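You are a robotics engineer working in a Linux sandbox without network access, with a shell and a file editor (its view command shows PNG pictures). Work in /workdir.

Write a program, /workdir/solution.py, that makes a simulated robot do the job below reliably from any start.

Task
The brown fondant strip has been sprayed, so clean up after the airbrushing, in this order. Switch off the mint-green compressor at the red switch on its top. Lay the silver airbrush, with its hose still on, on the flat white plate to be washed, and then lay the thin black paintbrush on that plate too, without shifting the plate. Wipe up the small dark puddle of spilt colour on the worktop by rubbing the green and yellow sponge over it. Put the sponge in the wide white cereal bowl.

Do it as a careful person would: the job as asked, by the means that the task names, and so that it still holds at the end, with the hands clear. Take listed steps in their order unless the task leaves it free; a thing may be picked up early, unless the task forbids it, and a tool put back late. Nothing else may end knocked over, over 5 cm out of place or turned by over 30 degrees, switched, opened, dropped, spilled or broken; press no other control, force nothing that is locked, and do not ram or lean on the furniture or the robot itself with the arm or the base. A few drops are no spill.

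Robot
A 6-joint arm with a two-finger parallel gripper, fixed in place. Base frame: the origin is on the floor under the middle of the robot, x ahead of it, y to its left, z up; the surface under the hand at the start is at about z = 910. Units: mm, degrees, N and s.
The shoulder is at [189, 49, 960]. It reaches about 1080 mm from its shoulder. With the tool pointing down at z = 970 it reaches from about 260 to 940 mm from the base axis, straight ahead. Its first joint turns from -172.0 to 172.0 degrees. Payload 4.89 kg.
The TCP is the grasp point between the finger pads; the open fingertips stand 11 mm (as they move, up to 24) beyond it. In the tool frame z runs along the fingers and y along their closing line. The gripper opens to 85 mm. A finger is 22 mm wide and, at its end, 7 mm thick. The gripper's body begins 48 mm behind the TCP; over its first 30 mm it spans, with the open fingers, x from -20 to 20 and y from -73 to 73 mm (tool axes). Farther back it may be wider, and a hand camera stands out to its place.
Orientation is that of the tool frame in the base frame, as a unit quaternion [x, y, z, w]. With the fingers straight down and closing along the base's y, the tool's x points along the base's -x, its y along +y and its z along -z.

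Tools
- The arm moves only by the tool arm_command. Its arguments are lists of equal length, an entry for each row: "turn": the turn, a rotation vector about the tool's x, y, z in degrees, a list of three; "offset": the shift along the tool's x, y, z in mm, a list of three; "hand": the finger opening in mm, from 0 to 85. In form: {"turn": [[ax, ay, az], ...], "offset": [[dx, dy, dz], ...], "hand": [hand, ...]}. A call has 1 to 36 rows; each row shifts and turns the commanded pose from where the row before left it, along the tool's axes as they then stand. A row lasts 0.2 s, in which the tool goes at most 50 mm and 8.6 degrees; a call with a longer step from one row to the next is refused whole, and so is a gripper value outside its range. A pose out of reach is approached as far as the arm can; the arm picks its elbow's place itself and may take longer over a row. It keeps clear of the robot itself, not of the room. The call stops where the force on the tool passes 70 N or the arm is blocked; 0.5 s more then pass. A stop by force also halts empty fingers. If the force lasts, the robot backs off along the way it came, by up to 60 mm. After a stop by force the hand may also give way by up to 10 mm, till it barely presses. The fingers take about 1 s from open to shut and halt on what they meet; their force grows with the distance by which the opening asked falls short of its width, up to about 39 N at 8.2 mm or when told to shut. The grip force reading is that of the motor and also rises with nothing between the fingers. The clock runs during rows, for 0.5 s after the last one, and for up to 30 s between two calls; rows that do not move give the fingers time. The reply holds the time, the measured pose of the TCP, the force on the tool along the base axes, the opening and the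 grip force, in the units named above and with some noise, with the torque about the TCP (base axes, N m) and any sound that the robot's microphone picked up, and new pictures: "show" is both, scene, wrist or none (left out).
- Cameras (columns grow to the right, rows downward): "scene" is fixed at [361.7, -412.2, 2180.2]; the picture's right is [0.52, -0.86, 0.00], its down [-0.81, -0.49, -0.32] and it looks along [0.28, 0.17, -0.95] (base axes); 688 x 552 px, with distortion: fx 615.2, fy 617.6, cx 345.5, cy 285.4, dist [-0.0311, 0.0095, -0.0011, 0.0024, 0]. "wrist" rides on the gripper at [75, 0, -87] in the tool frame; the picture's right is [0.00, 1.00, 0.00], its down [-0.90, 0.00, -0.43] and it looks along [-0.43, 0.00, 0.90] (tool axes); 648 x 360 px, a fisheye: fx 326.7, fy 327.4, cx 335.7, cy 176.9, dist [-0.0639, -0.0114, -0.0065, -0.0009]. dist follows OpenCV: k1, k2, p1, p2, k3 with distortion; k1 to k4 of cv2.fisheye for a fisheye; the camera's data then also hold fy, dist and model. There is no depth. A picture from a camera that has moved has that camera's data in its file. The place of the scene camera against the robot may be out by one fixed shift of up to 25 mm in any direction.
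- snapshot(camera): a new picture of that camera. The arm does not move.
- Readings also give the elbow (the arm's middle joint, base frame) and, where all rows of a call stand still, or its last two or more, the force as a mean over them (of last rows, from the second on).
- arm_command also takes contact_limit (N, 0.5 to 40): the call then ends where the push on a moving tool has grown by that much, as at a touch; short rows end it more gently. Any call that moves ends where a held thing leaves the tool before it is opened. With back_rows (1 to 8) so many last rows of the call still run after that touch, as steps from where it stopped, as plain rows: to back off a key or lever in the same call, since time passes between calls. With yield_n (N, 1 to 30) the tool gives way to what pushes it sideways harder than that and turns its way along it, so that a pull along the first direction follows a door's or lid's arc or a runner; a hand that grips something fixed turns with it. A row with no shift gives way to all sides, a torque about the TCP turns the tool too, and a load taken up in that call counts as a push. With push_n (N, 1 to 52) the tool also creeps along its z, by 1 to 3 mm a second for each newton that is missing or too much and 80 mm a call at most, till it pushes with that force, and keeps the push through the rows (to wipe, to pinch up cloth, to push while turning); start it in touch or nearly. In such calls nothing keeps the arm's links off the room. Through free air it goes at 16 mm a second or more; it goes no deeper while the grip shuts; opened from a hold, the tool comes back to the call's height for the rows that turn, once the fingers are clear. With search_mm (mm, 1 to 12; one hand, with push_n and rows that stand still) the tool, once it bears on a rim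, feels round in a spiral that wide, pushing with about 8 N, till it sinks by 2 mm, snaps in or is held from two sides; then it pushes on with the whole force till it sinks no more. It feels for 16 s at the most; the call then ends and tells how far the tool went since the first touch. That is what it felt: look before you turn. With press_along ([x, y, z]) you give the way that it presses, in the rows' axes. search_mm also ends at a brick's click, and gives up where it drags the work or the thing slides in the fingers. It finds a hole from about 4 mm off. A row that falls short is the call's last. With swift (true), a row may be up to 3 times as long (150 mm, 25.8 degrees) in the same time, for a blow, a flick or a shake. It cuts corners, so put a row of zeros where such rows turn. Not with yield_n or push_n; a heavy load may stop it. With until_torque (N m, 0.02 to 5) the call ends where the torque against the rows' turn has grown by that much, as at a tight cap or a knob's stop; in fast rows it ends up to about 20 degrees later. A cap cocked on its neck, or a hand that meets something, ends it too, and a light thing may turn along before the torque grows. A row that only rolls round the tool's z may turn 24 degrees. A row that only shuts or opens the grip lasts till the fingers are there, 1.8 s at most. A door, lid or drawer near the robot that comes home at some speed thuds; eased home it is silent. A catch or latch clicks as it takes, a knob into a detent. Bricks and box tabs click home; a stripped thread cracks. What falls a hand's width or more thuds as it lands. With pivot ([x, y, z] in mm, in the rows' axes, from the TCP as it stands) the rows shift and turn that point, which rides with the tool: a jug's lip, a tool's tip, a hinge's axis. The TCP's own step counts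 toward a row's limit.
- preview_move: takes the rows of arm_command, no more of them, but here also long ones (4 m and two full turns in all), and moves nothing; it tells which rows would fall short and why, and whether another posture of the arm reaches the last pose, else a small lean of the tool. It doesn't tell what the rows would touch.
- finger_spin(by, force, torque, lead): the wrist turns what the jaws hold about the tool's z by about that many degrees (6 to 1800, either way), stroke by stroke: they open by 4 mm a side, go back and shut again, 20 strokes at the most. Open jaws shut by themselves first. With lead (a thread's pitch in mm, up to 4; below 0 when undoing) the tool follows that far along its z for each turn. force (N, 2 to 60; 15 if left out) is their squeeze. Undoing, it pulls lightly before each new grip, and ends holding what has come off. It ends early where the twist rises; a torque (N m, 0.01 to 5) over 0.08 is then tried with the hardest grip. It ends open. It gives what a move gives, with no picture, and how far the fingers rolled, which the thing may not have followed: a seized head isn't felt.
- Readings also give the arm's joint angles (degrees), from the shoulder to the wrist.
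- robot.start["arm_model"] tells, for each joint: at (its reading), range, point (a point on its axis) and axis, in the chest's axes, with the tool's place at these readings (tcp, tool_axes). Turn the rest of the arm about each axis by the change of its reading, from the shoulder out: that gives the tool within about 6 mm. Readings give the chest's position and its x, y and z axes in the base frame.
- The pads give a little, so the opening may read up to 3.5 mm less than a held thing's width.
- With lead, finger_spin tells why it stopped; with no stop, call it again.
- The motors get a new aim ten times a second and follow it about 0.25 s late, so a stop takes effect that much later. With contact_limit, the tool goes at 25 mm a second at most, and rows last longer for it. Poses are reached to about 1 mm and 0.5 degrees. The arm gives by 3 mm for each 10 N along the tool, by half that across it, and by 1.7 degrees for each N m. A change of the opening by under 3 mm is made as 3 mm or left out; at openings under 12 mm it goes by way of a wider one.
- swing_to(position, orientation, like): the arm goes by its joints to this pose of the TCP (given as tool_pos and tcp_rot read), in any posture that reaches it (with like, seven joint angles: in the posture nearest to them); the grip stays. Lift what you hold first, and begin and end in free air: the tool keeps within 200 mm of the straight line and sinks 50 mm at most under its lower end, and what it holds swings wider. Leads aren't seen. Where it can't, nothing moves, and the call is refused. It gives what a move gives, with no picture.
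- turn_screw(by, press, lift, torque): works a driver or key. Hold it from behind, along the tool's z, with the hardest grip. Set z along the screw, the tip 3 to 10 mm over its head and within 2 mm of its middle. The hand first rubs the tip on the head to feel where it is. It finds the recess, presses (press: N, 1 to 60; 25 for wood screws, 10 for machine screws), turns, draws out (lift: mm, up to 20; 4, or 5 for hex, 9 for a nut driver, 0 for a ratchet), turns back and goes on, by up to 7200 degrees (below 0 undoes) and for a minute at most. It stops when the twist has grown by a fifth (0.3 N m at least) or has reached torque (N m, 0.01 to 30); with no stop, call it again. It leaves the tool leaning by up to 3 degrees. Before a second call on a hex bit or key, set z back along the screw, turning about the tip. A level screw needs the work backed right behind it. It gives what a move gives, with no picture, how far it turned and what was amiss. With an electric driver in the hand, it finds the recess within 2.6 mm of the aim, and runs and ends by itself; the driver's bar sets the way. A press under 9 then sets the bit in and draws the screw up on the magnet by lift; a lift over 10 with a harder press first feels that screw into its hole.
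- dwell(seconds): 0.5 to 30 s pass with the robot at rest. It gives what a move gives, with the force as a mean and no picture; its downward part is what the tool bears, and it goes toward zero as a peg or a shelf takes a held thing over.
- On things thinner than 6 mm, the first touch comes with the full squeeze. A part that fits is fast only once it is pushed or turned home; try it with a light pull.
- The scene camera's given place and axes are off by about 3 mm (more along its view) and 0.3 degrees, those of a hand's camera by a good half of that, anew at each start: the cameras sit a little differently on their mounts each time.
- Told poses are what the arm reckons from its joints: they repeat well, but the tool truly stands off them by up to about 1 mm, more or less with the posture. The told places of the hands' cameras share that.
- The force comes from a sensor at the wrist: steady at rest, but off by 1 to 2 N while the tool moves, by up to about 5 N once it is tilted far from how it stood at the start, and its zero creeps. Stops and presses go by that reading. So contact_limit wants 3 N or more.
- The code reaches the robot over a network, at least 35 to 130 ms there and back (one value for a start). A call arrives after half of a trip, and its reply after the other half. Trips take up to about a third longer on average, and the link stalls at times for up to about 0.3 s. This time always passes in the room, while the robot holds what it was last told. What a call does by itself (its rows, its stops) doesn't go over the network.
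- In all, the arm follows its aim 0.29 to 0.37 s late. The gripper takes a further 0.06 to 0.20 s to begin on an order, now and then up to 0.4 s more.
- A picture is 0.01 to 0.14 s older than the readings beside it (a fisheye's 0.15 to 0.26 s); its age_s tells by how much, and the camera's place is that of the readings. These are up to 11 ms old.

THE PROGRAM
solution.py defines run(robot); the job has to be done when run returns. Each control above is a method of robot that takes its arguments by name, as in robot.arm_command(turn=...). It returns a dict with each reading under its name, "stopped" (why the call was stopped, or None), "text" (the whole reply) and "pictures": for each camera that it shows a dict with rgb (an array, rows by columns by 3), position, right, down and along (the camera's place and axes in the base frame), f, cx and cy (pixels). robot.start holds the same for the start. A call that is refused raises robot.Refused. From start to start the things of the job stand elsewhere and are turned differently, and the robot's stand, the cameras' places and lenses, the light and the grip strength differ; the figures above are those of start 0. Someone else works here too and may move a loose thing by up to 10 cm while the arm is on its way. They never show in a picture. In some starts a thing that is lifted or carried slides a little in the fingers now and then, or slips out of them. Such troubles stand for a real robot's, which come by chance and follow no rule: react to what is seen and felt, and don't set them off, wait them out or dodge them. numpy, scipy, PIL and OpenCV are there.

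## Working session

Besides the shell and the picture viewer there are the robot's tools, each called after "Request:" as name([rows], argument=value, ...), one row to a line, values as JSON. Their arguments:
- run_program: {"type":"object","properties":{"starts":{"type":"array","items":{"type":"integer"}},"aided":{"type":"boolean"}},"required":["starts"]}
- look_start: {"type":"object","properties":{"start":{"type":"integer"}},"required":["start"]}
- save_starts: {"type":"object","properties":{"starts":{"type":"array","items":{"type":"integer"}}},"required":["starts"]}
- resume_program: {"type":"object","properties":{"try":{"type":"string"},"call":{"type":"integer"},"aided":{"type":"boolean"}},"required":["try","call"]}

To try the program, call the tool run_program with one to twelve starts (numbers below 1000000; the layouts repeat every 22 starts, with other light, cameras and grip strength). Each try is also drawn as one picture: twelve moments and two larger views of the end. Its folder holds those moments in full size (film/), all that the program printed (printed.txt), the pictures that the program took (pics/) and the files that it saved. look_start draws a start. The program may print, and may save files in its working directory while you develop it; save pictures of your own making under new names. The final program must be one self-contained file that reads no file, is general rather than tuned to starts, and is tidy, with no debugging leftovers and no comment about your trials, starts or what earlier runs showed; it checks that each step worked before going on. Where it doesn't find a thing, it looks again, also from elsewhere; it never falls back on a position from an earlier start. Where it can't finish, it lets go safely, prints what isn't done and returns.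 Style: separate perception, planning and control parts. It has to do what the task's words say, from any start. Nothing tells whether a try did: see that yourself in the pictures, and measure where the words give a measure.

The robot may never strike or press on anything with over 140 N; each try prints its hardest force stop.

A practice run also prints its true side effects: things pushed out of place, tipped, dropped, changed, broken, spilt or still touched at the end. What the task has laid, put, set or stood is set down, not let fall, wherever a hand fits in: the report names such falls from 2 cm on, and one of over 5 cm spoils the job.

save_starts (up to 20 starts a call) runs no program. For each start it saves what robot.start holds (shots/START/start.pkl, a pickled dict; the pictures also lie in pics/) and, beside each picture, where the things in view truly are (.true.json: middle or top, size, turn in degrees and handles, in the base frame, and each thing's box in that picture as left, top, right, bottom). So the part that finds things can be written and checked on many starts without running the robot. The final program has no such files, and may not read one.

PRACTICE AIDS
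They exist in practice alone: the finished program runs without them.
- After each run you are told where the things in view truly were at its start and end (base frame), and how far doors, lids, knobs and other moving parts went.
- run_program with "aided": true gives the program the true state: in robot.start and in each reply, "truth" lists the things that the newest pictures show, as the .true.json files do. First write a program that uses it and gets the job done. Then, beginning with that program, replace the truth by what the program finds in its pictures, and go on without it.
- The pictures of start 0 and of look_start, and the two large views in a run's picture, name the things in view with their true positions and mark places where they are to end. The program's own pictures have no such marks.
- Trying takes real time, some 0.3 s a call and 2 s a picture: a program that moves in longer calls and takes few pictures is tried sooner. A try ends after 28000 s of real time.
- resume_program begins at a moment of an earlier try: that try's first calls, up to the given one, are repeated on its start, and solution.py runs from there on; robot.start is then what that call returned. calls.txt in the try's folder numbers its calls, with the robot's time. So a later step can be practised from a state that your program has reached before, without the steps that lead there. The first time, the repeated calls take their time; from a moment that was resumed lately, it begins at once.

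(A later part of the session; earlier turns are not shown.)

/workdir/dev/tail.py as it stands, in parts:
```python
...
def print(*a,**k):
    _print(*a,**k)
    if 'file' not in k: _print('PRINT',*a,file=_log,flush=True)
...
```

```bash
cd /workdir; cat src/4_job.py
```

```text
# ======================================================================================
# The job
# ======================================================================================

@dataclass(frozen=True)
class Kind:
    """How to find one of the things."""
    name: str
    find: object
    height: float      # of what the camera is aimed at
    sure: float        # score above which a find is believed anywhere
    least: float       # score above which it is believed where the thing is expected
    farthest: float    # from the robot
    ends: tuple = ()   # of a slim tool, along it
    grips: tuple = ()  # places along a slim tool where it may be pinched, the best first


SWITCH = Kind("switch", find_switch, ROCKER_TOP, 0.4, 0.25, 1200)
PLATE = Kind("plate", find_plate, PLATE_RIM, 0.6, 0.33, 1100)
AIRBRUSH = Kind("airbrush", find_airbrush, WORKTOP + 6, 0.58, 0.45, 1200, AIRBRUSH_ENDS, AIRBRUSH_GRIPS)
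PAINTBRUSH = Kind("paintbrush", find_paintbrush, WORKTOP + 4, 0.75, 0.58, 1080, PAINTBRUSH_ENDS, PAINTBRUSH_GRIPS)
PUDDLE = Kind("puddle", find_puddle, WORKTOP, 0.8, 0.35, 950)
SPONGE = Kind("sponge", find_sponge, WORKTOP + 30, 0.6, 0.35, 950)
BOWL = Kind("bowl", find_bowl, BOWL_RIM, 0.6, 0.3, 950)


class Scout:
    """Takes the cameras to where they are needed and keeps track of the things."""

    STRAY = 350.0  # how far from its last sure place a thing is sought

    def __init__(self, arm, planner):
        self.arm, self.planner = arm, planner
        self.shifts, self.pictured = [], None
        self.bearing = heading_of(arm.pose.position)
        self.known, self.confirmed = {}, set()

    def wrist(self):
        """The hand camera's newest picture; open, empty fingers also help to calibrate it."""
        reading = self.arm.reading
        if reading is not self.pictured and len(self.shifts) < 5 and reading["opening"] > FULL_OPENING - 2:
            shift = wrist_camera_shift(reading)
            if shift is not None:
                self.shifts.append(shift)
        self.pictured = reading
        shift = np.median(self.shifts, axis=0) if self.shifts else np.zeros(3)
        return wrist_picture(reading, shift, holds_sponge=(self.arm.held_width or 0) > SLIM_OPENING)

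    def scene(self):
        kinematics, reading = self.planner.kinematics, self.arm.reading
        return scene_picture(reading, kinematics.links(kinematics.joints(reading)))

    def find(self, kind, picture, near=None, reach=170.0, **options):
        """Finds of a kind in a picture, the best first: near a place, or anywhere in range."""
        if near is None:
            near, reach = np.array([500.0, 0.0]), 800.0
        if kind is PAINTBRUSH:
            options["plate"] = self.known.get(PLATE)
        return [thing for thing in kind.find(picture, near, reach, **options)
                if 250 < np.linalg.norm(thing.xy) < kind.farthest and distance(thing.xy, near) < 1.3 * reach]

    def support(self, kind, thing):
        """Height of what a loose thing lies on."""
        if kind.ends and PLATE in self.known:
            return underside(thing, kind.ends, self.known[PLATE])
        in_bowl = kind is SPONGE and BOWL in self.known and distance(thing.xy, self.known[BOWL].xy) < 45
        return BOWL_SEAT if in_bowl else WORKTOP

    def spot(self, kind, guess, reach=170.0):
        """The thing as the hand camera's newest picture shows it near a guess, or None.

        A faint find counts if it lies just as the guess does.
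        """
        options = {"rests_on": self.support(kind, guess)} if kind in (AIRBRUSH, PAINTBRUSH, SPONGE) else {}
        found = [thing for thing in self.find(kind, self.wrist(), guess.xy, reach, **options)
                 if thing.score > kind.least * (0.72 if kind.ends and guess.agrees(thing, 12, 7) else 1.0)]
        return max(found, default=None, key=lambda thing: thing.score - distance(thing.xy, guess.xy) / 1000
                   + 0.08 * (thing.side == guess.side) + 0.1 * guess.agrees(thing, 22, 15))

    def take_stock(self):
        """Note where things seem to be from the start's pictures."""
        self.wrist()
        scene = self.scene()
        for kind in (SWITCH, PLATE, AIRBRUSH, PAINTBRUSH, PUDDLE, SPONGE, BOWL):
            found = self.find(kind, scene)
            if found and found[0].score > kind.sure:
                self.known[kind] = found[0]
        if SWITCH in self.known:
            self.bearing = heading_of(self.known[SWITCH].xy)

    def travel(self, goal, show="wrist"):
        """Take the empty hand to a high pose. Long ways lead by the robot's side of the worktop."""
        arm, vias = self.arm, []
        level = high_level(arm.pose.position, arm.pose.lean)
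        if arm.pose.position[2] < level - 20:
            arm.move(self.planner.above(arm.pose, level - 10))
        start = arm.pose
        if distance(start.position, goal.position) > 350:
            middle = (start.position + goal.position) / 2
            radius = np.clip(np.linalg.norm(middle[:2]), 400, 700)
            height = max(middle[2], CLEAR_HEIGHT + 40)
            vias = [Pose(np.r_[radius * direction(heading_of(middle)), height], heading_of(middle),
                         (start.lean + goal.lean) / 2)]
        arm.opening = FULL_OPENING
        arm.move(*vias, goal, show=show)

    def inspect(self, kind, guess, asides):
        """Look closely at where a thing is thought to be; gives what is seen there, or None."""
        def look(thing, aside):
            aim = thing.xy + aside * direction(heading_of(thing.xy) + 90)
            self.travel(self.planner.look(aim, kind.height, thing.heading if kind is SWITCH else None))
            return self.spot(kind, thing)

        for aside in asides:
            seen = look(guess, aside)
            if seen and distance(seen.xy, guess.xy) > 45:
                seen = look(seen, aside)
            if seen:
                return seen
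        return None

    def guesses(self, kind):
        """Places where a thing may be, and whether it is expected there; the likeliest first."""
        last, doubtful = self.known.get(kind), []
        if last:
            yield last, True
        near, reach = (last.xy, self.STRAY) if kind in self.confirmed else (None, None)
        for lookout in self.planner.lookouts(self.bearing):
            self.travel(lookout, show="both")
            for thing in best_first(self.find(kind, self.scene(), near, reach) + self.find(kind, self.wrist(), near, reach)):
                if thing.score > kind.sure:
                    yield thing, True
                elif thing.score > kind.least:
                    doubtful.append(thing)
        for thing in best_first(doubtful)[:4]:
            yield thing, False

    def locate(self, kind):
        """Find a thing for certain: where it was last, else from lookouts round the worktop."""
        visited = []
        for guess, expected in self.guesses(kind):
            if any(distance(guess.xy, place) < 40 for place in visited):
                continue
            visited.append(guess.xy)
            seen = self.inspect(kind, guess, (0, -90, 90) if expected else (0,))
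            if seen and (seen.score > kind.sure or expected and distance(seen.xy, guess.xy) < 130):
                self.known[kind] = seen
                self.confirmed.add(kind)
                return seen
        raise Setback(f"the {kind.name} is not to be seen")


class Job:
    """The steps of the job; each tells whether its end is seen to hold."""

    TRIES = 7

    def __init__(self, robot):
        self.arm = Arm(robot)
        self.planner = Planner(Kinematics(robot.start))
        self.scout = Scout(self.arm, self.planner)
        self.known = self.scout.known
        self.hose_anchor = None
        self.barred = []  # places where the fingers came down on something
        self.to_lay_anew = {}  # tools that fell, with the tries left to set them down properly

    def close_in(self, kind, plan, hover, opening, last_look):
        """Bring the fingers just over a thing, looking on the way that it has not been moved.

        `plan(thing)` gives poses, the first of them the grasp; the last plan is returned.
        """
        arm, scout, thing, doubted = self.arm, self.scout, self.known[kind], False
        for lengthwise in (22, 22, 35, 50, 50, 50):  # a rod's ends show less surely than its line
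            arm.opening = FULL_OPENING
            arm.move(plan(thing)[0].moved(-hover[0], up=hover[1]), show="wrist")
            seen = scout.spot(kind, thing, 120)
            if seen is None:
                raise Setback(f"the {kind.name} is no longer there")
            stayed, thing = thing.agrees(seen, lengthwise, 15), seen
            self.known[kind] = thing
            if stayed:
                poses = plan(thing)
                arm.opening = opening
                arm.move(poses[0].moved(-8 * np.sin(np.radians(poses[0].lean)), up=last_look + 18),
                         poses[0].moved(up=last_look), stride=arm.SLOW, show="wrist")
                seen = scout.spot(kind, thing, 60)
                if doubted or seen and thing.agrees(seen, lengthwise, 7):
                    return poses
            doubted = stayed
        raise Setback(f"the {kind.name} does not stay in one place")

    def choose_grip(self, kind, tool):
        clutter = clutter_beside(self.scout.wrist(), tool, self.scout.support(kind, tool), kind.grips)
        return choose_grip(tool, kind.ends, kind.grips, clutter, self.known[PLATE], self.barred)

    def pinch(self, kind, take, grip, least, most):
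        """Lower the fingers astride a slim tool, by feel where the ground allows, and grip it."""
        arm = self.arm
        if grip.may_feel:
            height = arm.touch_down(Descent(take))
        else:
            height = arm.touch_down(Descent(take.moved(up=2.2)), overshoot=0)
        if height > (5.0 if self.scout.support(kind, self.known[kind]) < WORKTOP + 2 else 8.0):
            self.barred.append(self.known[kind].point(grip.along))
            raise Setback("the fingers came down on something")
        if grip.may_feel or height > 1.5:
            arm.move(arm.pose.moved(up=1.0))
        arm.grip_rod(least, most)

    @contextmanager
    def carrying(self, kind):
        """However a carry ends, the thing is next sought under the hand."""
        self.to_lay_anew[kind] = 3
        try:
            yield
            self.to_lay_anew[kind] = 0
        finally:
            self.known[kind] = replace(self.known[kind], xy=self.arm.pose.position[:2])

    def hover_over(self, dish, descent):
        """Carry the held thing to the top of a descent into the plate or bowl.

        Gives the descent, shifted along with the dish if that has been moved.
        """
        arm = self.arm
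        for _ in range(4):
            believed, seen = self.known[dish], None
            for ahead, left, higher in ((0, 0, 0), (35, 0, 5), (0, -90, 10), (0, 90, 10), (-70, 0, 10)):
                view = descent.top.moved(ahead, left, higher)
                if seen is None and (higher == 0 or self.planner.kinematics.reaches(view)):
                    arm.move(view, stride=arm.CARRY, show="wrist")
                    seen = self.scout.spot(dish, believed, 130)
            if seen is None:
                raise Setback(f"the {dish.name} is no longer there")
            self.known[dish] = seen
            position = descent.goal.position + np.r_[seen.xy - believed.xy, 0]
            descent = replace(descent, goal=replace(descent.goal, position=position))
            if distance(seen.xy, believed.xy) < 12:
                break
        if distance(arm.pose.position, descent.top.position) > 5:
            arm.move(descent.top, stride=arm.CARRY)
        return descent

    def set_down(self, dish, descent, feels_right, forces):
        """Lower the held thing till the dish bears it. An unexpected height calls for a new look."""
        for _ in range(3):
            descent = self.hover_over(dish, descent)
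            height = self.arm.touch_down(descent, forces, trusted=7.0, overshoot=2 - feels_right[0])
            if feels_right[0] < height < feels_right[1]:
                return

    def lay_on_plate(self, descent, earliest):
        arm = self.arm
        self.set_down(PLATE, descent, (-6, earliest), (4.0, 8.0, 13.0, 18.0))
        arm.set_fingers(SLIM_OPENING - 4)
        arm.move(arm.pose.moved(up=22), stride=arm.SLOW / 2)

    def is_laid(self, kind):
        """Locate a tool; tells whether it lies on the plate already, and did not just fall there."""
        tool = self.scout.locate(kind)
        self.to_lay_anew[kind] = self.to_lay_anew.get(kind, 0) - 1
        return self.to_lay_anew[kind] < 0 and lies_on_plate(tool, kind.ends, self.known[PLATE])

    def seen_on_plate(self, kind):
        """Look at the plate; tells whether the tool lies on it from end to end."""
        plate = self.scout.locate(PLATE)
        seen = self.scout.spot(kind, self.known[kind], 110)
        if seen:
            self.known[kind] = seen
        return seen is not None and lies_on_plate(seen, kind.ends, plate)

    def switch_off(self):
        arm, scout = self.arm, self.scout
        switch = scout.locate(SWITCH)
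        scout.bearing, lookout = heading_of(switch.xy), arm.pose
        for along in (-7.5, -10.0, -5.0):
            press = self.planner.press(switch, along)
            arm.opening, arm.heard_click = 0.0, False
            arm.move(press.moved(-15, up=45), press.moved(up=14), stride=arm.SLOW)
            arm.set_fingers(0)
            for force in (4.5, 6.0, 10.0, 14.0):
                if not arm.heard_click:
                    arm.follow(path(arm.pose, press.moved(up=-7), arm.CREEP), contact_limit=force)
            arm.move(press.moved(-15, up=45), stride=arm.SLOW)
            arm.opening = FULL_OPENING
            arm.move(lookout, stride=arm.CARRY, show="wrist")
            glow = lamp_glow(scout.wrist(), switch)
            if arm.heard_click if glow is None else glow < 1.3:
                return True
        return False

    def lay_airbrush(self):
        arm, scout = self.arm, self.scout
        plate = scout.locate(PLATE)
        if self.is_laid(AIRBRUSH):
            return True
        if self.hose_anchor is None:
            self.hose_anchor = self.known[AIRBRUSH].point(0, -110)

        def plan(seen):
            grip = self.choose_grip(AIRBRUSH, seen)
            return *self.planner.move_airbrush(seen, grip, plate, self.hose_anchor), grip
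        take, lay, grip = self.close_in(AIRBRUSH, plan, (55, 80), SLIM_OPENING, 22)
        way, descent = self.planner.carry_airbrush(self.known[AIRBRUSH], grip, take, lay)
        self.pinch(AIRBRUSH, take, grip, 7.0, 14.0)
        with self.carrying(AIRBRUSH):
            arm.move(*way, stride=arm.SLOW)
            self.lay_on_plate(descent, 25)
        return self.seen_on_plate(AIRBRUSH)

    def lay_paintbrush(self):
        arm, scout = self.arm, self.scout
        if self.is_laid(PAINTBRUSH):
            return True
        spot = paintbrush_spot(self.known[PLATE], self.known[AIRBRUSH])

        def plan(seen):
            grip = self.choose_grip(PAINTBRUSH, seen)
            return *self.planner.move_paintbrush(seen, grip, spot), grip
        take, lay, grip = self.close_in(PAINTBRUSH, plan, (30, 90), SLIM_OPENING, 18)
        self.pinch(PAINTBRUSH, take, grip, 5.0, 11.0)
        with self.carrying(PAINTBRUSH):
            arm.move(arm.pose.moved(up=CARRY_HEIGHT - (grip.floor - WORKTOP)), stride=arm.SLOW)
            self.lay_on_plate(Descent(lay, WORKTOP + CARRY_HEIGHT - PLATE_FLOOR), 14)
        return self.seen_on_plate(PAINTBRUSH)

    def take_sponge(self):
        arm, scout = self.arm, self.scout
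        scout.locate(SPONGE)

        def plan(seen):
            return (self.planner.take_sponge(seen, scout.support(SPONGE, seen)),)
        take, = self.close_in(SPONGE, plan, (10, 100), FULL_OPENING, 36)
        if arm.touch_down(Descent(take), (6.0, 6.0), overshoot=0, stride=4.0) > 5:
            raise Setback("the fingers came down on something")
        arm.grip(SPONGE_SQUEEZE, SPONGE_SQUEEZE - 4, SPONGE_SIZE[1] + 5)

    def rub(self, stain):
        """Rub the held sponge over a stain and look from the side; gives what is left, or None."""
        arm = self.arm
        down = self.planner.upright_over(stain.xy, SPONGE_LEVEL, arm.pose.heading)
        arm.move(arm.pose.at_height(SPONGE_HIGH), down.at_height(SPONGE_HIGH), down.moved(up=12), stride=arm.CARRY)
        arm.touch_down(Descent(down.moved(up=4)), (3.5, 3.5))
        arm.follow(rubbing_path(down.at_height(arm.pose.position[2]), stain), push_n=7)
        aside = self.planner.look_back(down, (2 * self.known[PLATE].xy + self.known[BOWL].xy) / 3)
        arm.move(down.at_height(SPONGE_HIGH), aside, stride=arm.CARRY, show="wrist")
        puddle = self.known[PUDDLE]
        left = self.scout.find(PUDDLE, self.scout.wrist(), puddle.xy, 70, least_area=120)
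        return next((rest for rest in left if distance(rest.xy, puddle.xy) < 50), None)

    def wipe(self):
        for kind in (PUDDLE, BOWL):
            if kind not in self.scout.confirmed:
                self.scout.locate(kind)
        self.take_sponge()
        stain = self.known[PUDDLE]
        with self.carrying(SPONGE):
            for _ in range(4):
                stain = self.rub(stain)
                if stain is None:
                    return True
        return False

    def stow_sponge(self):
        arm, scout = self.arm, self.scout
        if arm.held_width is None:
            scout.locate(BOWL)
            self.take_sponge()
        with self.carrying(SPONGE):
            seat = SPONGE_LEVEL + BOWL_SEAT - WORKTOP - 4
            goal = self.planner.upright_over(self.known[BOWL].xy, seat, arm.pose.heading)
            arm.move(arm.pose.at_height(SPONGE_HIGH), stride=arm.CARRY)
            self.set_down(BOWL, Descent(goal, SPONGE_HIGH - seat), (-9, 14), (4.0, 4.0))
            seated = arm.pose
            for _ in range(3):
                arm.set_fingers(FULL_OPENING)
                arm.move(seated.at_height(SPONGE_HIGH), stride=arm.SLOW)
                bowl = scout.locate(BOWL)
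                if not sponge_at_fingers(scout.wrist(), arm.reading):
                    break
                arm.move(seated.at_height(SPONGE_HIGH), stride=arm.CARRY)
                arm.touch_down(Descent(seated), (6.0, 6.0), overshoot=0, stride=4.0)
                arm.set_fingers(SPONGE_SQUEEZE)
        sponge = scout.spot(SPONGE, bowl, 60)
        return sponge is not None and distance(sponge.xy, bowl.xy) < 35

    def complete(self, step):
        for _ in range(self.TRIES):
            try:
                if step():
                    return True
            except Setback as setback:
                print(f"{step.__name__}: {setback}")
            with suppress(Setback):
                self.arm.let_go()
        return False

    def run(self):
        steps = [("switch the compressor off", self.switch_off),
                 ("lay the airbrush on the plate", self.lay_airbrush),
                 ("lay the paintbrush on the plate", self.lay_paintbrush),
                 ("wipe up the puddle", self.wipe),
                 ("put the sponge in the bowl", self.stow_sponge)]
        self.scout.take_stock()
        while steps and self.complete(steps[0][1]):
            steps.pop(0)
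        with suppress(Setback):
            self.scout.travel(self.planner.lookouts(self.scout.bearing)[0], show=None)
        print("Not done: " + "; ".join(name for name, _ in steps) if steps else "All done.")


def run(robot):
    Job(robot).run()
```

```bash
cd /workdir; cat dev/tail.py; cat runs/026_start8/log.txt | cut -c1-200 | tail -130
```

```text
# ---- development logging (not part of the final program) ----
import pickle as _pk
_log=open('log.txt','w'); _n=[0]
_NAMES={'switch':'compressor switch','plate':'side plate','airbrush':'airbrush','paintbrush':'fine paintbrush','sponge':'sponge','bowl':'small bowl'}
_T={}
def _say(*a): print(*a,file=_log,flush=True)
def _note(r):
    for t in r.get('truth') or []:
        if t['name'] in _NAMES.values():
            c=np.array(t.get('centre',t.get('top'))); o=_T.get(t['name'])
            if o is not None and np.linalg.norm(c-np.array(o.get('centre',o.get('top'))))>2.5: _say('   TRUTH',r['t'],t['name'],c,t.get('yaw'),t.get('tilt'),'tcp',r['tool_pos'])
            _T[t['name']]=t
_find=Scout.find
def _f(self,kind,picture,near=None,reach=170.,**o):
    r=_find(self,kind,picture,near,reach,**o); _n[0]+=1; e=''; t=_T.get(_NAMES.get(kind.name)); _note(self.arm.reading); t=_T.get(_NAMES.get(kind.name))
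    if r and t:
        c=np.array(t.get('centre',t.get('top')))[:2]; h=r[0].heading; dh=0
        if kind is AIRBRUSH: c=Thing(c,t['yaw']+12).point(-14,5.5); dh=wrap(h-t['yaw']-14.6,180)
        if kind is PAINTBRUSH: dh=wrap(h-t['yaw'],180)
        d=r[0].xy-c; e=f'err {d@direction(h):.1f} {d@direction(h+90):.1f} {dh:.1f}'
    _say(f'{self.arm.reading["t"]} #{_n[0]} find',kind.name,'W' if picture.fisheye else 'S',o or '',[(x.xy.round().astype(int).tolist(),round(x.heading),round(float(x.score),2)) for x in r[:3]],e)
    _pk.dump(dict(kind=kind.name,picture=picture.__dict__,near=near,reach=reach,o={k:v for k,v in o.items() if k!='plate'},truth=dict(_T),t=self.arm.reading['t'],res=[x.__dict__ for x in r]),open(f'f{_n[0]:03d}.pkl','wb'))
    return r
Scout.find=_f
_J=[]; _ji=Job.__init__
def _j(self,robot): _ji(self,robot); _J.append(self)
Job.__init__=_j
_minc=[25]
def _cab(r):
    j=_J[0]; sw=j.known.get(SWITCH)
    if sw is None: return
    K=j.planner.kinematics; c=1e9
    for a,b,rad in K.links(K.joints(r)):
        for p in np.linspace(a,b,5):
            x=(p[:2]-sw.xy)@direction(sw.heading); c=min(c,np.hypot(max(-185-x,0),max(1432-p[2],0))-rad)
    if c<_minc[0]: _minc[0]=c; _say('   CABINET',round(c),r['t'],r['tool_pos'])
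_follow=Arm.follow
def _fo(self,poses,rest=0,show=None,**o):
    try: return _follow(self,poses,rest,show,**o)
    finally:
        r=self.reading; _note(r); _cab(r); x=[l[:90] for l in r['text'].split('\n') if l.startswith(('heard','out of','stopped'))]
        if o or x or not poses: _say(r['t'],'cmd',o or '',r['tool_pos'],'lean',round(self.pose.lean),'F',r['ft_force'],'open',r['opening'],r['gripper_force'],[l[:50] for l in x] or '')
Arm.follow=_fo
_td=Arm.touch_down
def _t(self,*a,**k):
    r=_td(self,*a,**k); _say('   touch',None if r is None else round(r,1)); return r
Arm.touch_down=_t
_lg=lamp_glow
def lamp_glow(*a):
    r=_lg(*a); _say('   glow',r); return r
_print=print
def print(*a,**k):
    _print(*a,**k)
    if 'file' not in k: _print('PRINT',*a,file=_log,flush=True)
# ---- fault injection: FAULTS = {kind name: [fractions of the carry at which the fingers open]}
FAULTS = {}
try: FAULTS = __FAULTS__
except NameError: pass
_carry=[None]; _cy=Job.carrying
@contextmanager
def _c(self,kind):
    _carry[0]=kind
    try:
        with _cy(self,kind): yield
    finally: _carry[0]=None
Job.carrying=_c
_mv=Arm.move
def _m(self,*goals,stride=Arm.FAST,show=None):
    k=_carry[0]; todo=FAULTS.get(k.name) if k else None
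    if todo and self.held_width and distance(self.pose.position,goals[-1].position)>70:
        f=todo.pop(0)
        if f is not None:
            ps=[p for a,b in zip((self.pose,)+goals,goals) for p in path(a,b,4)]
            if f<0: f=np.random.default_rng().uniform(0.1,0.95)
            if f>2:
                pl=_J[0].known[PLATE].xy; f+=np.random.default_rng().uniform(-25,25); i=int(np.argmin([abs(distance(p.position,pl)-f) for p in ps]))
            else: i=int(f*(len(ps)-1))
            _mv(self,ps[i],stride=stride); _say('   FAULT',k.name,round(f,2),self.reading['tool_pos'])
            self.set_fingers(FULL_OPENING if k is SPONGE else 22); self.set_fingers(self.opening if k is SPONGE else 4); raise Setback('injected drop')
    return _mv(self,*goals,stride=stride,show=show)
Arm.move=_m
_cg=choose_grip
def choose_grip(*a):
    r=_cg(*a); _say('   grip',r,np.round(a[3],2)[:6].T.tolist()); return r

_rp=rubbing_path
def rubbing_path(middle,puddle,*a,**k):
    r=_rp(middle,puddle,*a,**k); todo=FAULTS.get('rub')
    if todo:
        f=todo.pop(0); _say('   RUBFAULT',f); r=[middle.moved(f[0]*np.sin(i/2),f[1]*min(1,i/3)) for i in range(f[2])]
    return r

_rub=Job.rub
def _r(self,stain):
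    todo=FAULTS.get('off')
    if todo:
        f=todo.pop(0); side=np.sign((self.known[BOWL].xy - stain.xy) @ direction(self.arm.pose.heading + 90))
        stain=replace(stain,xy=stain.xy+f*side*direction(self.arm.pose.heading+90)); _say('   OFF',f)
    r=_rub(self,stain)
    if FAULTS.get('again'): FAULTS['again'].pop(); return r or stain
    return r
Job.rub=_r
_loc=Scout.locate
def _l(self,kind):
    r=_loc(self,kind); todo=FAULTS.get('stale '+kind.name)
    if todo:
        d=todo.pop(0)
        if d:
            off=d*direction(np.random.default_rng().uniform(0,360)); r=replace(r,xy=r.xy+off); self.known[kind]=r; _say('   STALE',kind.name,off.round())
    return r
Scout.locate=_l
183.3 #36 find bowl W  [] 
   TRUTH 186.8 sponge [ 525.  239. 1006.] None None tcp [524.4, 239.6, 1028.4]
186.8 #37 find bowl W  [] 
   TRUTH 189.8 sponge [ 414.  269. 1005.] None None tcp [413.5, 270.1, 1027.7]
189.8 #38 find bowl W  [] 
PRINT stow_sponge: the bowl is no longer there
   TRUTH 200.1 sponge [415. 270. 926.] None None tcp [414.6, 270.2, 945.7]
200.1 cmd {'contact_limit': 4.5} [414.6, 270.2, 945.7] lean 0 F [0.0, 0.2, 3.1] open 47.2 6.1 ['stopped in row 9: the force on the tool changed by']
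201.9 cmd {'contact_limit': 4.5} [413.8, 270.2, 942.9] lean 0 F [0.2, 0.1, 5.1] open 47.2 7.1 ['stopped in row 6: the force on the tool changed by']
203.8 cmd {'contact_limit': 4.5} [414.0, 269.8, 941.9] lean 0 F [-0.2, -0.2, 5.7] open 47.2 6.9 ['stopped in row 6: the force on the tool changed by']
   touch 11.0
205.9 cmd  [414.3, 270.0, 941.7] lean 0 F [0.1, 0.1, 0.7] open 85.2 0.0 
212.4 #39 find bowl W  [([488, 116], 0, 1.0)] err 0.1 -1.3 0.0
214.3 #40 find bowl W  [([487, 116], 0, 1.0)] err -0.7 -0.7 0.0
217.1 #41 find sponge W {'rests_on': 910.0} [([415, 268], 113, 0.92), ([415, 268], 113, 0.46)] err -0.6 0.1 0.0
221.4 #42 find sponge W {'rests_on': 910.0} [([415, 270], 113, 0.89), ([415, 270], 113, 0.45)] err 1.3 -0.2 0.0
224.5 #43 find sponge W {'rests_on': 910.0} [([415, 270], 113, 0.87), ([414, 272], 113, 0.39)] err 1.0 0.0 0.0
227.7 cmd {'contact_limit': 6.0} [415.0, 270.2, 943.0] lean 0 F [-0.3, 0.4, 0.6] open 85.2 0.0 
   touch -0.0
230.4 cmd  [415.5, 270.4, 944.8] lean 0 F [-0.5, 0.4, 4.3] open 47.2 6.5 
231.3 cmd  [415.5, 270.4, 944.8] lean 0 F [-0.2, 0.2, 4.6] open 47.2 7.2 
   TRUTH 233.4 sponge [416. 269. 993.] None None tcp [415.3, 269.8, 1016.0]
   TRUTH 236.7 sponge [487. 116. 994.] None None tcp [486.9, 116.0, 1017.6]
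   TRUTH 236.7 small bowl [538.  10. 918.] -60.0 None tcp [486.9, 116.0, 1017.6]
236.7 #44 find bowl W  [] 
   TRUTH 238.5 sponge [ 502.   83. 1000.] None None tcp [501.2, 84.0, 1023.6]
   TRUTH 238.5 small bowl [550. -16. 918.] -59.0 None tcp [501.2, 84.0, 1023.6]
238.5 #45 find bowl W  [] 
   TRUTH 241.2 sponge [ 405.   81. 1005.] None None tcp [404.5, 82.0, 1027.8]
241.2 #46 find bowl W  [] 
   TRUTH 244.7 sponge [ 571.  150. 1004.] None None tcp [570.1, 150.8, 1028.0]
244.7 #47 find bowl W  [] 
   TRUTH 247.7 sponge [ 461.  180. 1004.] None None tcp [460.6, 180.4, 1027.5]
247.7 #48 find bowl W  [] 
PRINT stow_sponge: the bowl is no longer there
   TRUTH 258.1 sponge [462. 180. 926.] None None tcp [460.9, 180.3, 945.9]
258.1 cmd {'contact_limit': 4.5} [460.9, 180.3, 945.9] lean 1 F [0.2, -0.4, 3.0] open 47.2 6.4 ['stopped in row 9: the force on the tool changed by']
259.8 cmd {'contact_limit': 4.5} [461.2, 180.4, 944.1] lean 0 F [-0.1, 0.0, 4.6] open 47.2 6.4 ['stopped in row 6: the force on the tool changed by']
261.4 cmd {'contact_limit': 4.5} [460.8, 180.2, 942.7] lean 0 F [0.0, -0.1, 5.7] open 47.2 6.8 ['stopped in row 6: the force on the tool changed by']
   touch 11.8
263.8 cmd  [461.0, 180.2, 942.5] lean 0 F [-0.6, -0.1, 0.3] open 85.2 0.0 
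270.0 #49 find bowl W  [([550, -17], 0, 0.77)] err -0.4 -1.2 0.0
272.5 #50 find bowl W  [([549, -16], 0, 0.97)] err -1.1 -0.4 0.0
275.5 #51 find sponge W {'rests_on': 910.0} [([462, 179], 113, 0.91), ([462, 179], 113, 0.46)] err -1.2 0.9 0.0
279.4 #52 find sponge W {'rests_on': 910.0} [([461, 180], 113, 0.89), ([461, 180], 113, 0.44)] err 0.5 0.4 0.0
282.5 #53 find sponge W {'rests_on': 910.0} [([461, 180], 113, 0.86), ([460, 182], 113, 0.39)] err 0.5 0.6 0.0
285.6 cmd {'contact_limit': 6.0} [461.6, 179.9, 943.4] lean 0 F [0.0, 0.1, 0.8] open 85.2 0.1 
   touch 0.4
288.4 cmd  [461.5, 180.1, 944.7] lean 0 F [-0.1, -0.3, 4.9] open 47.2 6.1 
289.3 cmd  [461.5, 180.1, 944.7] lean 0 F [0.1, -0.2, 4.8] open 47.2 6.1 
   TRUTH 291.4 sponge [462. 180. 993.] None None tcp [461.6, 180.0, 1016.6]
   TRUTH 295.3 sponge [550. -15. 994.] None None tcp [549.8, -15.7, 1017.9]
   TRUTH 295.3 small bowl [ 597. -123.  918.] -60.0 None tcp [549.8, -15.7, 1017.9]
295.3 #54 find bowl W  [] 
   TRUTH 297.0 sponge [562. -48. 998.] None None tcp [562.4, -49.0, 1022.2]
   TRUTH 297.0 small bowl [ 610. -154.  918.] -59.0 None tcp [562.4, -49.0, 1022.2]
297.0 #55 find bowl W  [] 
   TRUTH 299.8 sponge [ 466.  -52. 1004.] None None tcp [465.8, -51.5, 1028.0]
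299.8 #56 find bowl W  [] 
   TRUTH 303.3 sponge [ 632.   19. 1004.] None None tcp [631.2, 19.2, 1027.8]
303.3 #57 find bowl W  [] 
   TRUTH 306.3 sponge [ 523.   47. 1004.] None None tcp [522.1, 47.7, 1028.2]
306.3 #58 find bowl W  [] 
PRINT stow_sponge: the bowl is no longer there
   TRUTH 316.6 sponge [523.  47. 926.] None None tcp [522.3, 47.9, 947.3]
316.6 cmd {'contact_limit': 4.5} [522.3, 47.9, 947.3] lean 0 F [0.1, 0.2, 3.4] open 46.8 5.6 ['stopped in row 9: the force on the tool changed by']
318.5 cmd {'contact_limit': 4.5} [522.5, 47.4, 944.0] lean 0 F [-0.6, 0.5, 5.1] open 47.2 7.3 ['stopped in row 7: the force on the tool changed by']
320.1 cmd {'contact_limit': 4.5} [521.7, 47.7, 942.8] lean 0 F [0.3, 0.4, 5.9] open 47.2 7.1 ['stopped in row 5: the force on the tool changed by']
   touch 12.0
322.3 cmd  [521.7, 47.8, 942.9] lean 0 F [-0.1, 0.6, 0.7] open 85.2 0.0 
328.1 #59 find bowl W  [([608, -155], 0, 0.62)] err -1.8 -0.7 0.0
330.6 #60 find bowl W  [([608, -153], 0, 0.89)] err -1.7 0.7 0.0
333.6 #61 find sponge W {'rests_on': 910.0} [([522, 47], 113, 0.9), ([522, 47], 113, 0.45)] err -0.1 1.1 0.0
337.4 #62 find sponge W {'rests_on': 910.0} [([522, 48], 113, 0.87), ([522, 48], 113, 0.44)] err 1.4 0.7 0.0
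340.5 #63 find sponge W {'rests_on': 910.0} [([522, 47], 113, 0.84), ([522, 49], 113, 0.39)] err 0.5 0.4 0.0
343.6 cmd {'contact_limit': 6.0} [522.1, 48.0, 943.2] lean 0 F [-0.3, 0.2, 0.5] open 85.2 0.1 
   touch 0.2
346.6 cmd  [522.3, 47.9, 945.4] lean 0 F [0.0, 0.0, 4.5] open 44.0 5.7 
348.2 cmd  [522.8, 47.8, 944.9] lean -1 F [-0.5, 0.1, 4.9] open 46.8 6.2 
   TRUTH 350.3 sponge [522.  47. 993.] None None tcp [521.6, 48.0, 1016.4]
   TRUTH 354.0 sponge [ 608. -152.  995.] None None tcp [608.4, -152.6, 1019.0]
   TRUTH 354.0 small bowl [ 653. -257.  918.] -59.0 None tcp [608.4, -152.6, 1019.0]
354.0 #64 find bowl W  [] 
   TRUTH 356.4 sponge [ 622. -187.  999.] None None tcp [621.7, -186.0, 1022.2]
356.4 #65 find bowl W  [] 
   TRUTH 359.1 sponge [ 526. -189. 1004.] None None tcp [525.9, -188.1, 1027.9]
359.1 #66 find bowl W  [] 
   TRUTH 362.7 sponge [ 691. -120. 1004.] None None tcp [690.3, -118.5, 1027.7]
362.7 #67 find bowl W  [] 
   TRUTH 365.6 sponge [ 582.  -89. 1005.] None None tcp [581.7, -87.9, 1028.0]
365.6 #68 find bowl W  [] 
PRINT stow_sponge: the bowl is no longer there
   TRUTH 375.9 sponge [583. -90. 926.] None None tcp [582.1, -88.6, 946.7]
375.9 cmd {'contact_limit': 4.5} [582.1, -88.6, 946.7] lean 0 F [-0.1, 0.2, 3.2] open 46.8 6.5 ['stopped in row 9: the force on the tool changed by']
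377.8 cmd {'contact_limit': 4.5} [582.2, -88.3, 944.8] lean 0 F [-0.6, 0.5, 4.5] open 47.2 7.1 ['stopped in row 6: the force on the tool changed by']
379.4 cmd {'contact_limit': 4.5} [582.3, -88.2, 943.8] lean 1 F [-0.4, -0.1, 5.2] open 47.2 6.4 ['stopped in row 6: the force on the tool changed by']
   touch 12.9
381.6 cmd  [582.5, -88.4, 943.4] lean 0 F [0.6, 0.4, 0.5] open 84.8 0.1 
387.1 #69 find bowl W  [([652, -258], 0, 0.71), ([740, -312], 0, 0.31)] err -0.5 -0.5 0.0
389.0 #70 find bowl W  [([652, -257], 0, 0.96)] err -1.1 0.2 0.0
391.8 #71 find sponge W {'rests_on': 910.0} [([582, -90], 113, 0.9), ([582, -90], 113, 0.45)] err 0.4 0.5 0.0
395.1 #72 find sponge W {'rests_on': 910.0} [([582, -89], 113, 0.87), ([582, -89], 113, 0.43)] err 1.5 0.0 0.0
398.2 #73 find sponge W {'rests_on': 910.0} [([582, -89], 112, 0.85), ([582, -87], 112, 0.39)] err 1.3 0.1 0.0
401.1 cmd {'contact_limit': 6.0} [582.9, -89.3, 943.1] lean 0 F [0.1, -0.1, 0.8] open 84.8 0.0 
   touch 0.1
403.5 cmd  [583.1, -89.3, 945.1] lean 0 F [-0.2, 0.9, 4.3] open 46.8 6.7 
404.4 cmd  [583.1, -89.3, 945.2] lean 0 F [-0.2, 0.7, 4.5] open 46.8 6.8 
   TRUTH 406.5 sponge [583. -89. 992.] None None tcp [582.6, -89.0, 1016.0]
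   TRUTH 410.0 airbrush [ 779. -396.  926.] -27.0 91 tcp [652.3, -256.5, 1018.0]
   TRUTH 410.0 side plate [ 790. -364.  920.] -171.0 0 tcp [652.3, -256.5, 1018.0]
   TRUTH 410.0 fine paintbrush [ 795. -341.  927.] -12.0 1 tcp [652.3, -256.5, 1018.0]
   TRUTH 410.0 sponge [ 652. -257.  995.] None None tcp [652.3, -256.5, 1018.0]
   TRUTH 410.0 small bowl [ 640. -344.  918.] -96.0 None tcp [652.3, -256.5, 1018.0]
410.0 #74 find bowl W  [] 
   TRUTH 411.8 sponge [ 665. -290. 1000.] None None tcp [665.0, -289.8, 1023.6]
411.8 #75 find bowl W  [([749, -325], 0, 0.28)] err 109.0 19.4 0.0
   TRUTH 414.5 sponge [ 569. -292. 1004.] None None tcp [569.4, -291.8, 1027.2]
414.5 #76 find bowl W  [([724, -327], 0, 0.31)] err 84.3 17.4 0.0
   TRUTH 417.9 sponge [ 724. -327.  995.] None None tcp [723.8, -326.9, 1018.9]
417.9 #77 find bowl W  [([640, -343], 0, 0.5), ([762, -336], 0, 0.29)] err -0.4 1.3 0.0
   TRUTH 420.5 sponge [ 640. -343.  994.] None None tcp [639.5, -342.4, 1018.0]
420.5 #78 find bowl W  [([640, -342], 0, 0.48), ([741, -338], 0, 0.37)] err -0.0 2.1 0.0
   TRUTH 427.7 sponge [ 640. -343.  943.] None None tcp [640.0, -342.2, 961.6]
427.7 cmd {'contact_limit': 4.0} [640.0, -342.2, 961.6] lean 0 F [0.0, 0.6, 4.0] open 46.4 6.5 ['stopped in row 33: the force on the tool changed b']
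   touch -1.4
   TRUTH 429.6 sponge [ 640. -343.  950.] None None tcp [640.2, -342.2, 961.0]
429.6 cmd  [640.2, -342.2, 961.0] lean 0 F [-0.1, 0.4, 0.6] open 85.2 0.0 
436.3 #79 find bowl W  [([639, -343], 0, 0.88)] err -1.1 1.5 0.0
436.3 #80 find sponge W {'rests_on': 934.0} [([639, -342], 111, 0.89), ([639, -342], 111, 0.45)] err 0.8 0.5 0.0
PRINT All done.
```

```bash
cd /workdir; grep -n "" runs/026_start8/log.txt | cut -c1-170 | sed -n 75,125p; for d in runs/025_* runs/026_*; do echo $d $(grep "TRUTH.*sponge" $d/log.txt | python3 -c "
import sys,re
o=[]
for l in sys.stdin:
    m=re.findall(r'-?\d+\.?\d*',l.split('sponge')[1].replace('None',''))
    try:
        z=float(m[2]); t=float(m[-1])
        if t>1005 and z>960: o.append(round(t-z))
    except: pass
print(o)"); done
```

```text
75:153.0 cmd  [459.9, -110.4, 944.1] lean 0 F [0.3, 0.8, 4.1] open 47.2 6.4 
76:   TRUTH 157.5 sponge [ 457. -251.  931.] None None tcp [457.3, -249.3, 953.5]
77:   TRUTH 159.7 sponge [ 459. -251.  926.] None None tcp [459.3, -250.2, 946.4]
78:159.7 cmd {'contact_limit': 3.5} [459.3, -250.2, 946.4] lean 0 F [-0.1, 0.4, 3.1] open 46.8 6.4 ['stopped in row 8: the force on the tool changed by']
79:   touch -0.6
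80:   TRUTH 167.6 sponge [ 454. -252.  926.] None None tcp [456.3, -250.6, 940.5]
81:167.6 cmd {'push_n': 7} [456.3, -250.6, 940.5] lean 0 F [-4.2, -0.1, 6.9] open 47.2 7.4 
82:   TRUTH 171.9 sponge [ 598. -193.  993.] None None tcp [596.9, -191.6, 1016.1]
83:171.9 #33 find puddle W {'least_area': 120} [] 
84:   TRUTH 178.8 sponge [443. 205. 995.] None None tcp [442.4, 205.8, 1017.9]
85:178.8 #34 find bowl W  [] 
86:   TRUTH 180.6 sponge [ 456.  172. 1000.] None None tcp [455.0, 173.3, 1022.9]
87:180.6 #35 find bowl W  [] 
88:   TRUTH 183.3 sponge [ 359.  169. 1005.] None None tcp [358.5, 169.9, 1027.8]
89:183.3 #36 find bowl W  [] 
90:   TRUTH 186.8 sponge [ 525.  239. 1006.] None None tcp [524.4, 239.6, 1028.4]
91:186.8 #37 find bowl W  [] 
92:   TRUTH 189.8 sponge [ 414.  269. 1005.] None None tcp [413.5, 270.1, 1027.7]
93:189.8 #38 find bowl W  [] 
94:PRINT stow_sponge: the bowl is no longer there
95:   TRUTH 200.1 sponge [415. 270. 926.] None None tcp [414.6, 270.2, 945.7]
96:200.1 cmd {'contact_limit': 4.5} [414.6, 270.2, 945.7] lean 0 F [0.0, 0.2, 3.1] open 47.2 6.1 ['stopped in row 9: the force on the tool changed by']
97:201.9 cmd {'contact_limit': 4.5} [413.8, 270.2, 942.9] lean 0 F [0.2, 0.1, 5.1] open 47.2 7.1 ['stopped in row 6: the force on the tool changed by']
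98:203.8 cmd {'contact_limit': 4.5} [414.0, 269.8, 941.9] lean 0 F [-0.2, -0.2, 5.7] open 47.2 6.9 ['stopped in row 6: the force on the tool changed by']
99:   touch 11.0
100:205.9 cmd  [414.3, 270.0, 941.7] lean 0 F [0.1, 0.1, 0.7] open 85.2 0.0 
101:212.4 #39 find bowl W  [([488, 116], 0, 1.0)] err 0.1 -1.3 0.0
102:214.3 #40 find bowl W  [([487, 116], 0, 1.0)] err -0.7 -0.7 0.0
103:217.1 #41 find sponge W {'rests_on': 910.0} [([415, 268], 113, 0.92), ([415, 268], 113, 0.46)] err -0.6 0.1 0.0
104:221.4 #42 find sponge W {'rests_on': 910.0} [([415, 270], 113, 0.89), ([415, 270], 113, 0.45)] err 1.3 -0.2 0.0
105:224.5 #43 find sponge W {'rests_on': 910.0} [([415, 270], 113, 0.87), ([414, 272], 113, 0.39)] err 1.0 0.0 0.0
106:227.7 cmd {'contact_limit': 6.0} [415.0, 270.2, 943.0] lean 0 F [-0.3, 0.4, 0.6] open 85.2 0.0 
107:   touch -0.0
108:230.4 cmd  [415.5, 270.4, 944.8] lean 0 F [-0.5, 0.4, 4.3] open 47.2 6.5 
109:231.3 cmd  [415.5, 270.4, 944.8] lean 0 F [-0.2, 0.2, 4.6] open 47.2 7.2 
110:   TRUTH 233.4 sponge [416. 269. 993.] None None tcp [415.3, 269.8, 1016.0]
111:   TRUTH 236.7 sponge [487. 116. 994.] None None tcp [486.9, 116.0, 1017.6]
112:   TRUTH 236.7 small bowl [538.  10. 918.] -60.0 None tcp [486.9, 116.0, 1017.6]
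113:236.7 #44 find bowl W  [] 
114:   TRUTH 238.5 sponge [ 502.   83. 1000.] None None tcp [501.2, 84.0, 1023.6]
115:   TRUTH 238.5 small bowl [550. -16. 918.] -59.0 None tcp [501.2, 84.0, 1023.6]
116:238.5 #45 find bowl W  [] 
117:   TRUTH 241.2 sponge [ 405.   81. 1005.] None None tcp [404.5, 82.0, 1027.8]
118:241.2 #46 find bowl W  [] 
119:   TRUTH 244.7 sponge [ 571.  150. 1004.] None None tcp [570.1, 150.8, 1028.0]
120:244.7 #47 find bowl W  [] 
121:   TRUTH 247.7 sponge [ 461.  180. 1004.] None None tcp [460.6, 180.4, 1027.5]
122:247.7 #48 find bowl W  [] 
123:PRINT stow_sponge: the bowl is no longer there
124:   TRUTH 258.1 sponge [462. 180. 926.] None None tcp [460.9, 180.3, 945.9]
125:258.1 cmd {'contact_limit': 4.5} [460.9, 180.3, 945.9] lean 1 F [0.2, -0.4, 3.0] open 47.2 6.4 ['stopped in row 9: the force on the tool changed by']
runs/025_start0 [23, 23]
runs/025_start16 [23, 23, 23]
runs/025_start19 [23, 22, 22]
runs/025_start20 [23, 23, 22]
runs/025_start4 [23, 23]
runs/025_start9 [23, 23, 23]
runs/026_start11 [22, 22, 21, 22, 22, 21]
runs/026_start12 [23, 23, 24]
runs/026_start13 [23, 22, 22, 23]
runs/026_start14 [24, 24, 24, 24, 24, 23]
runs/026_start15 [20, 21, 20]
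runs/026_start17 [23, 23, 23, 24]
runs/026_start5 [24, 24, 23, 24]
runs/026_start8 [23, 23, 23, 23, 22, 23, 23, 24, 24, 23, 24, 24, 24, 24, 24, 24, 24, 24, 23, 24, 23, 24, 24, 23, 24, 23, 24, 23, 24, 24]
```

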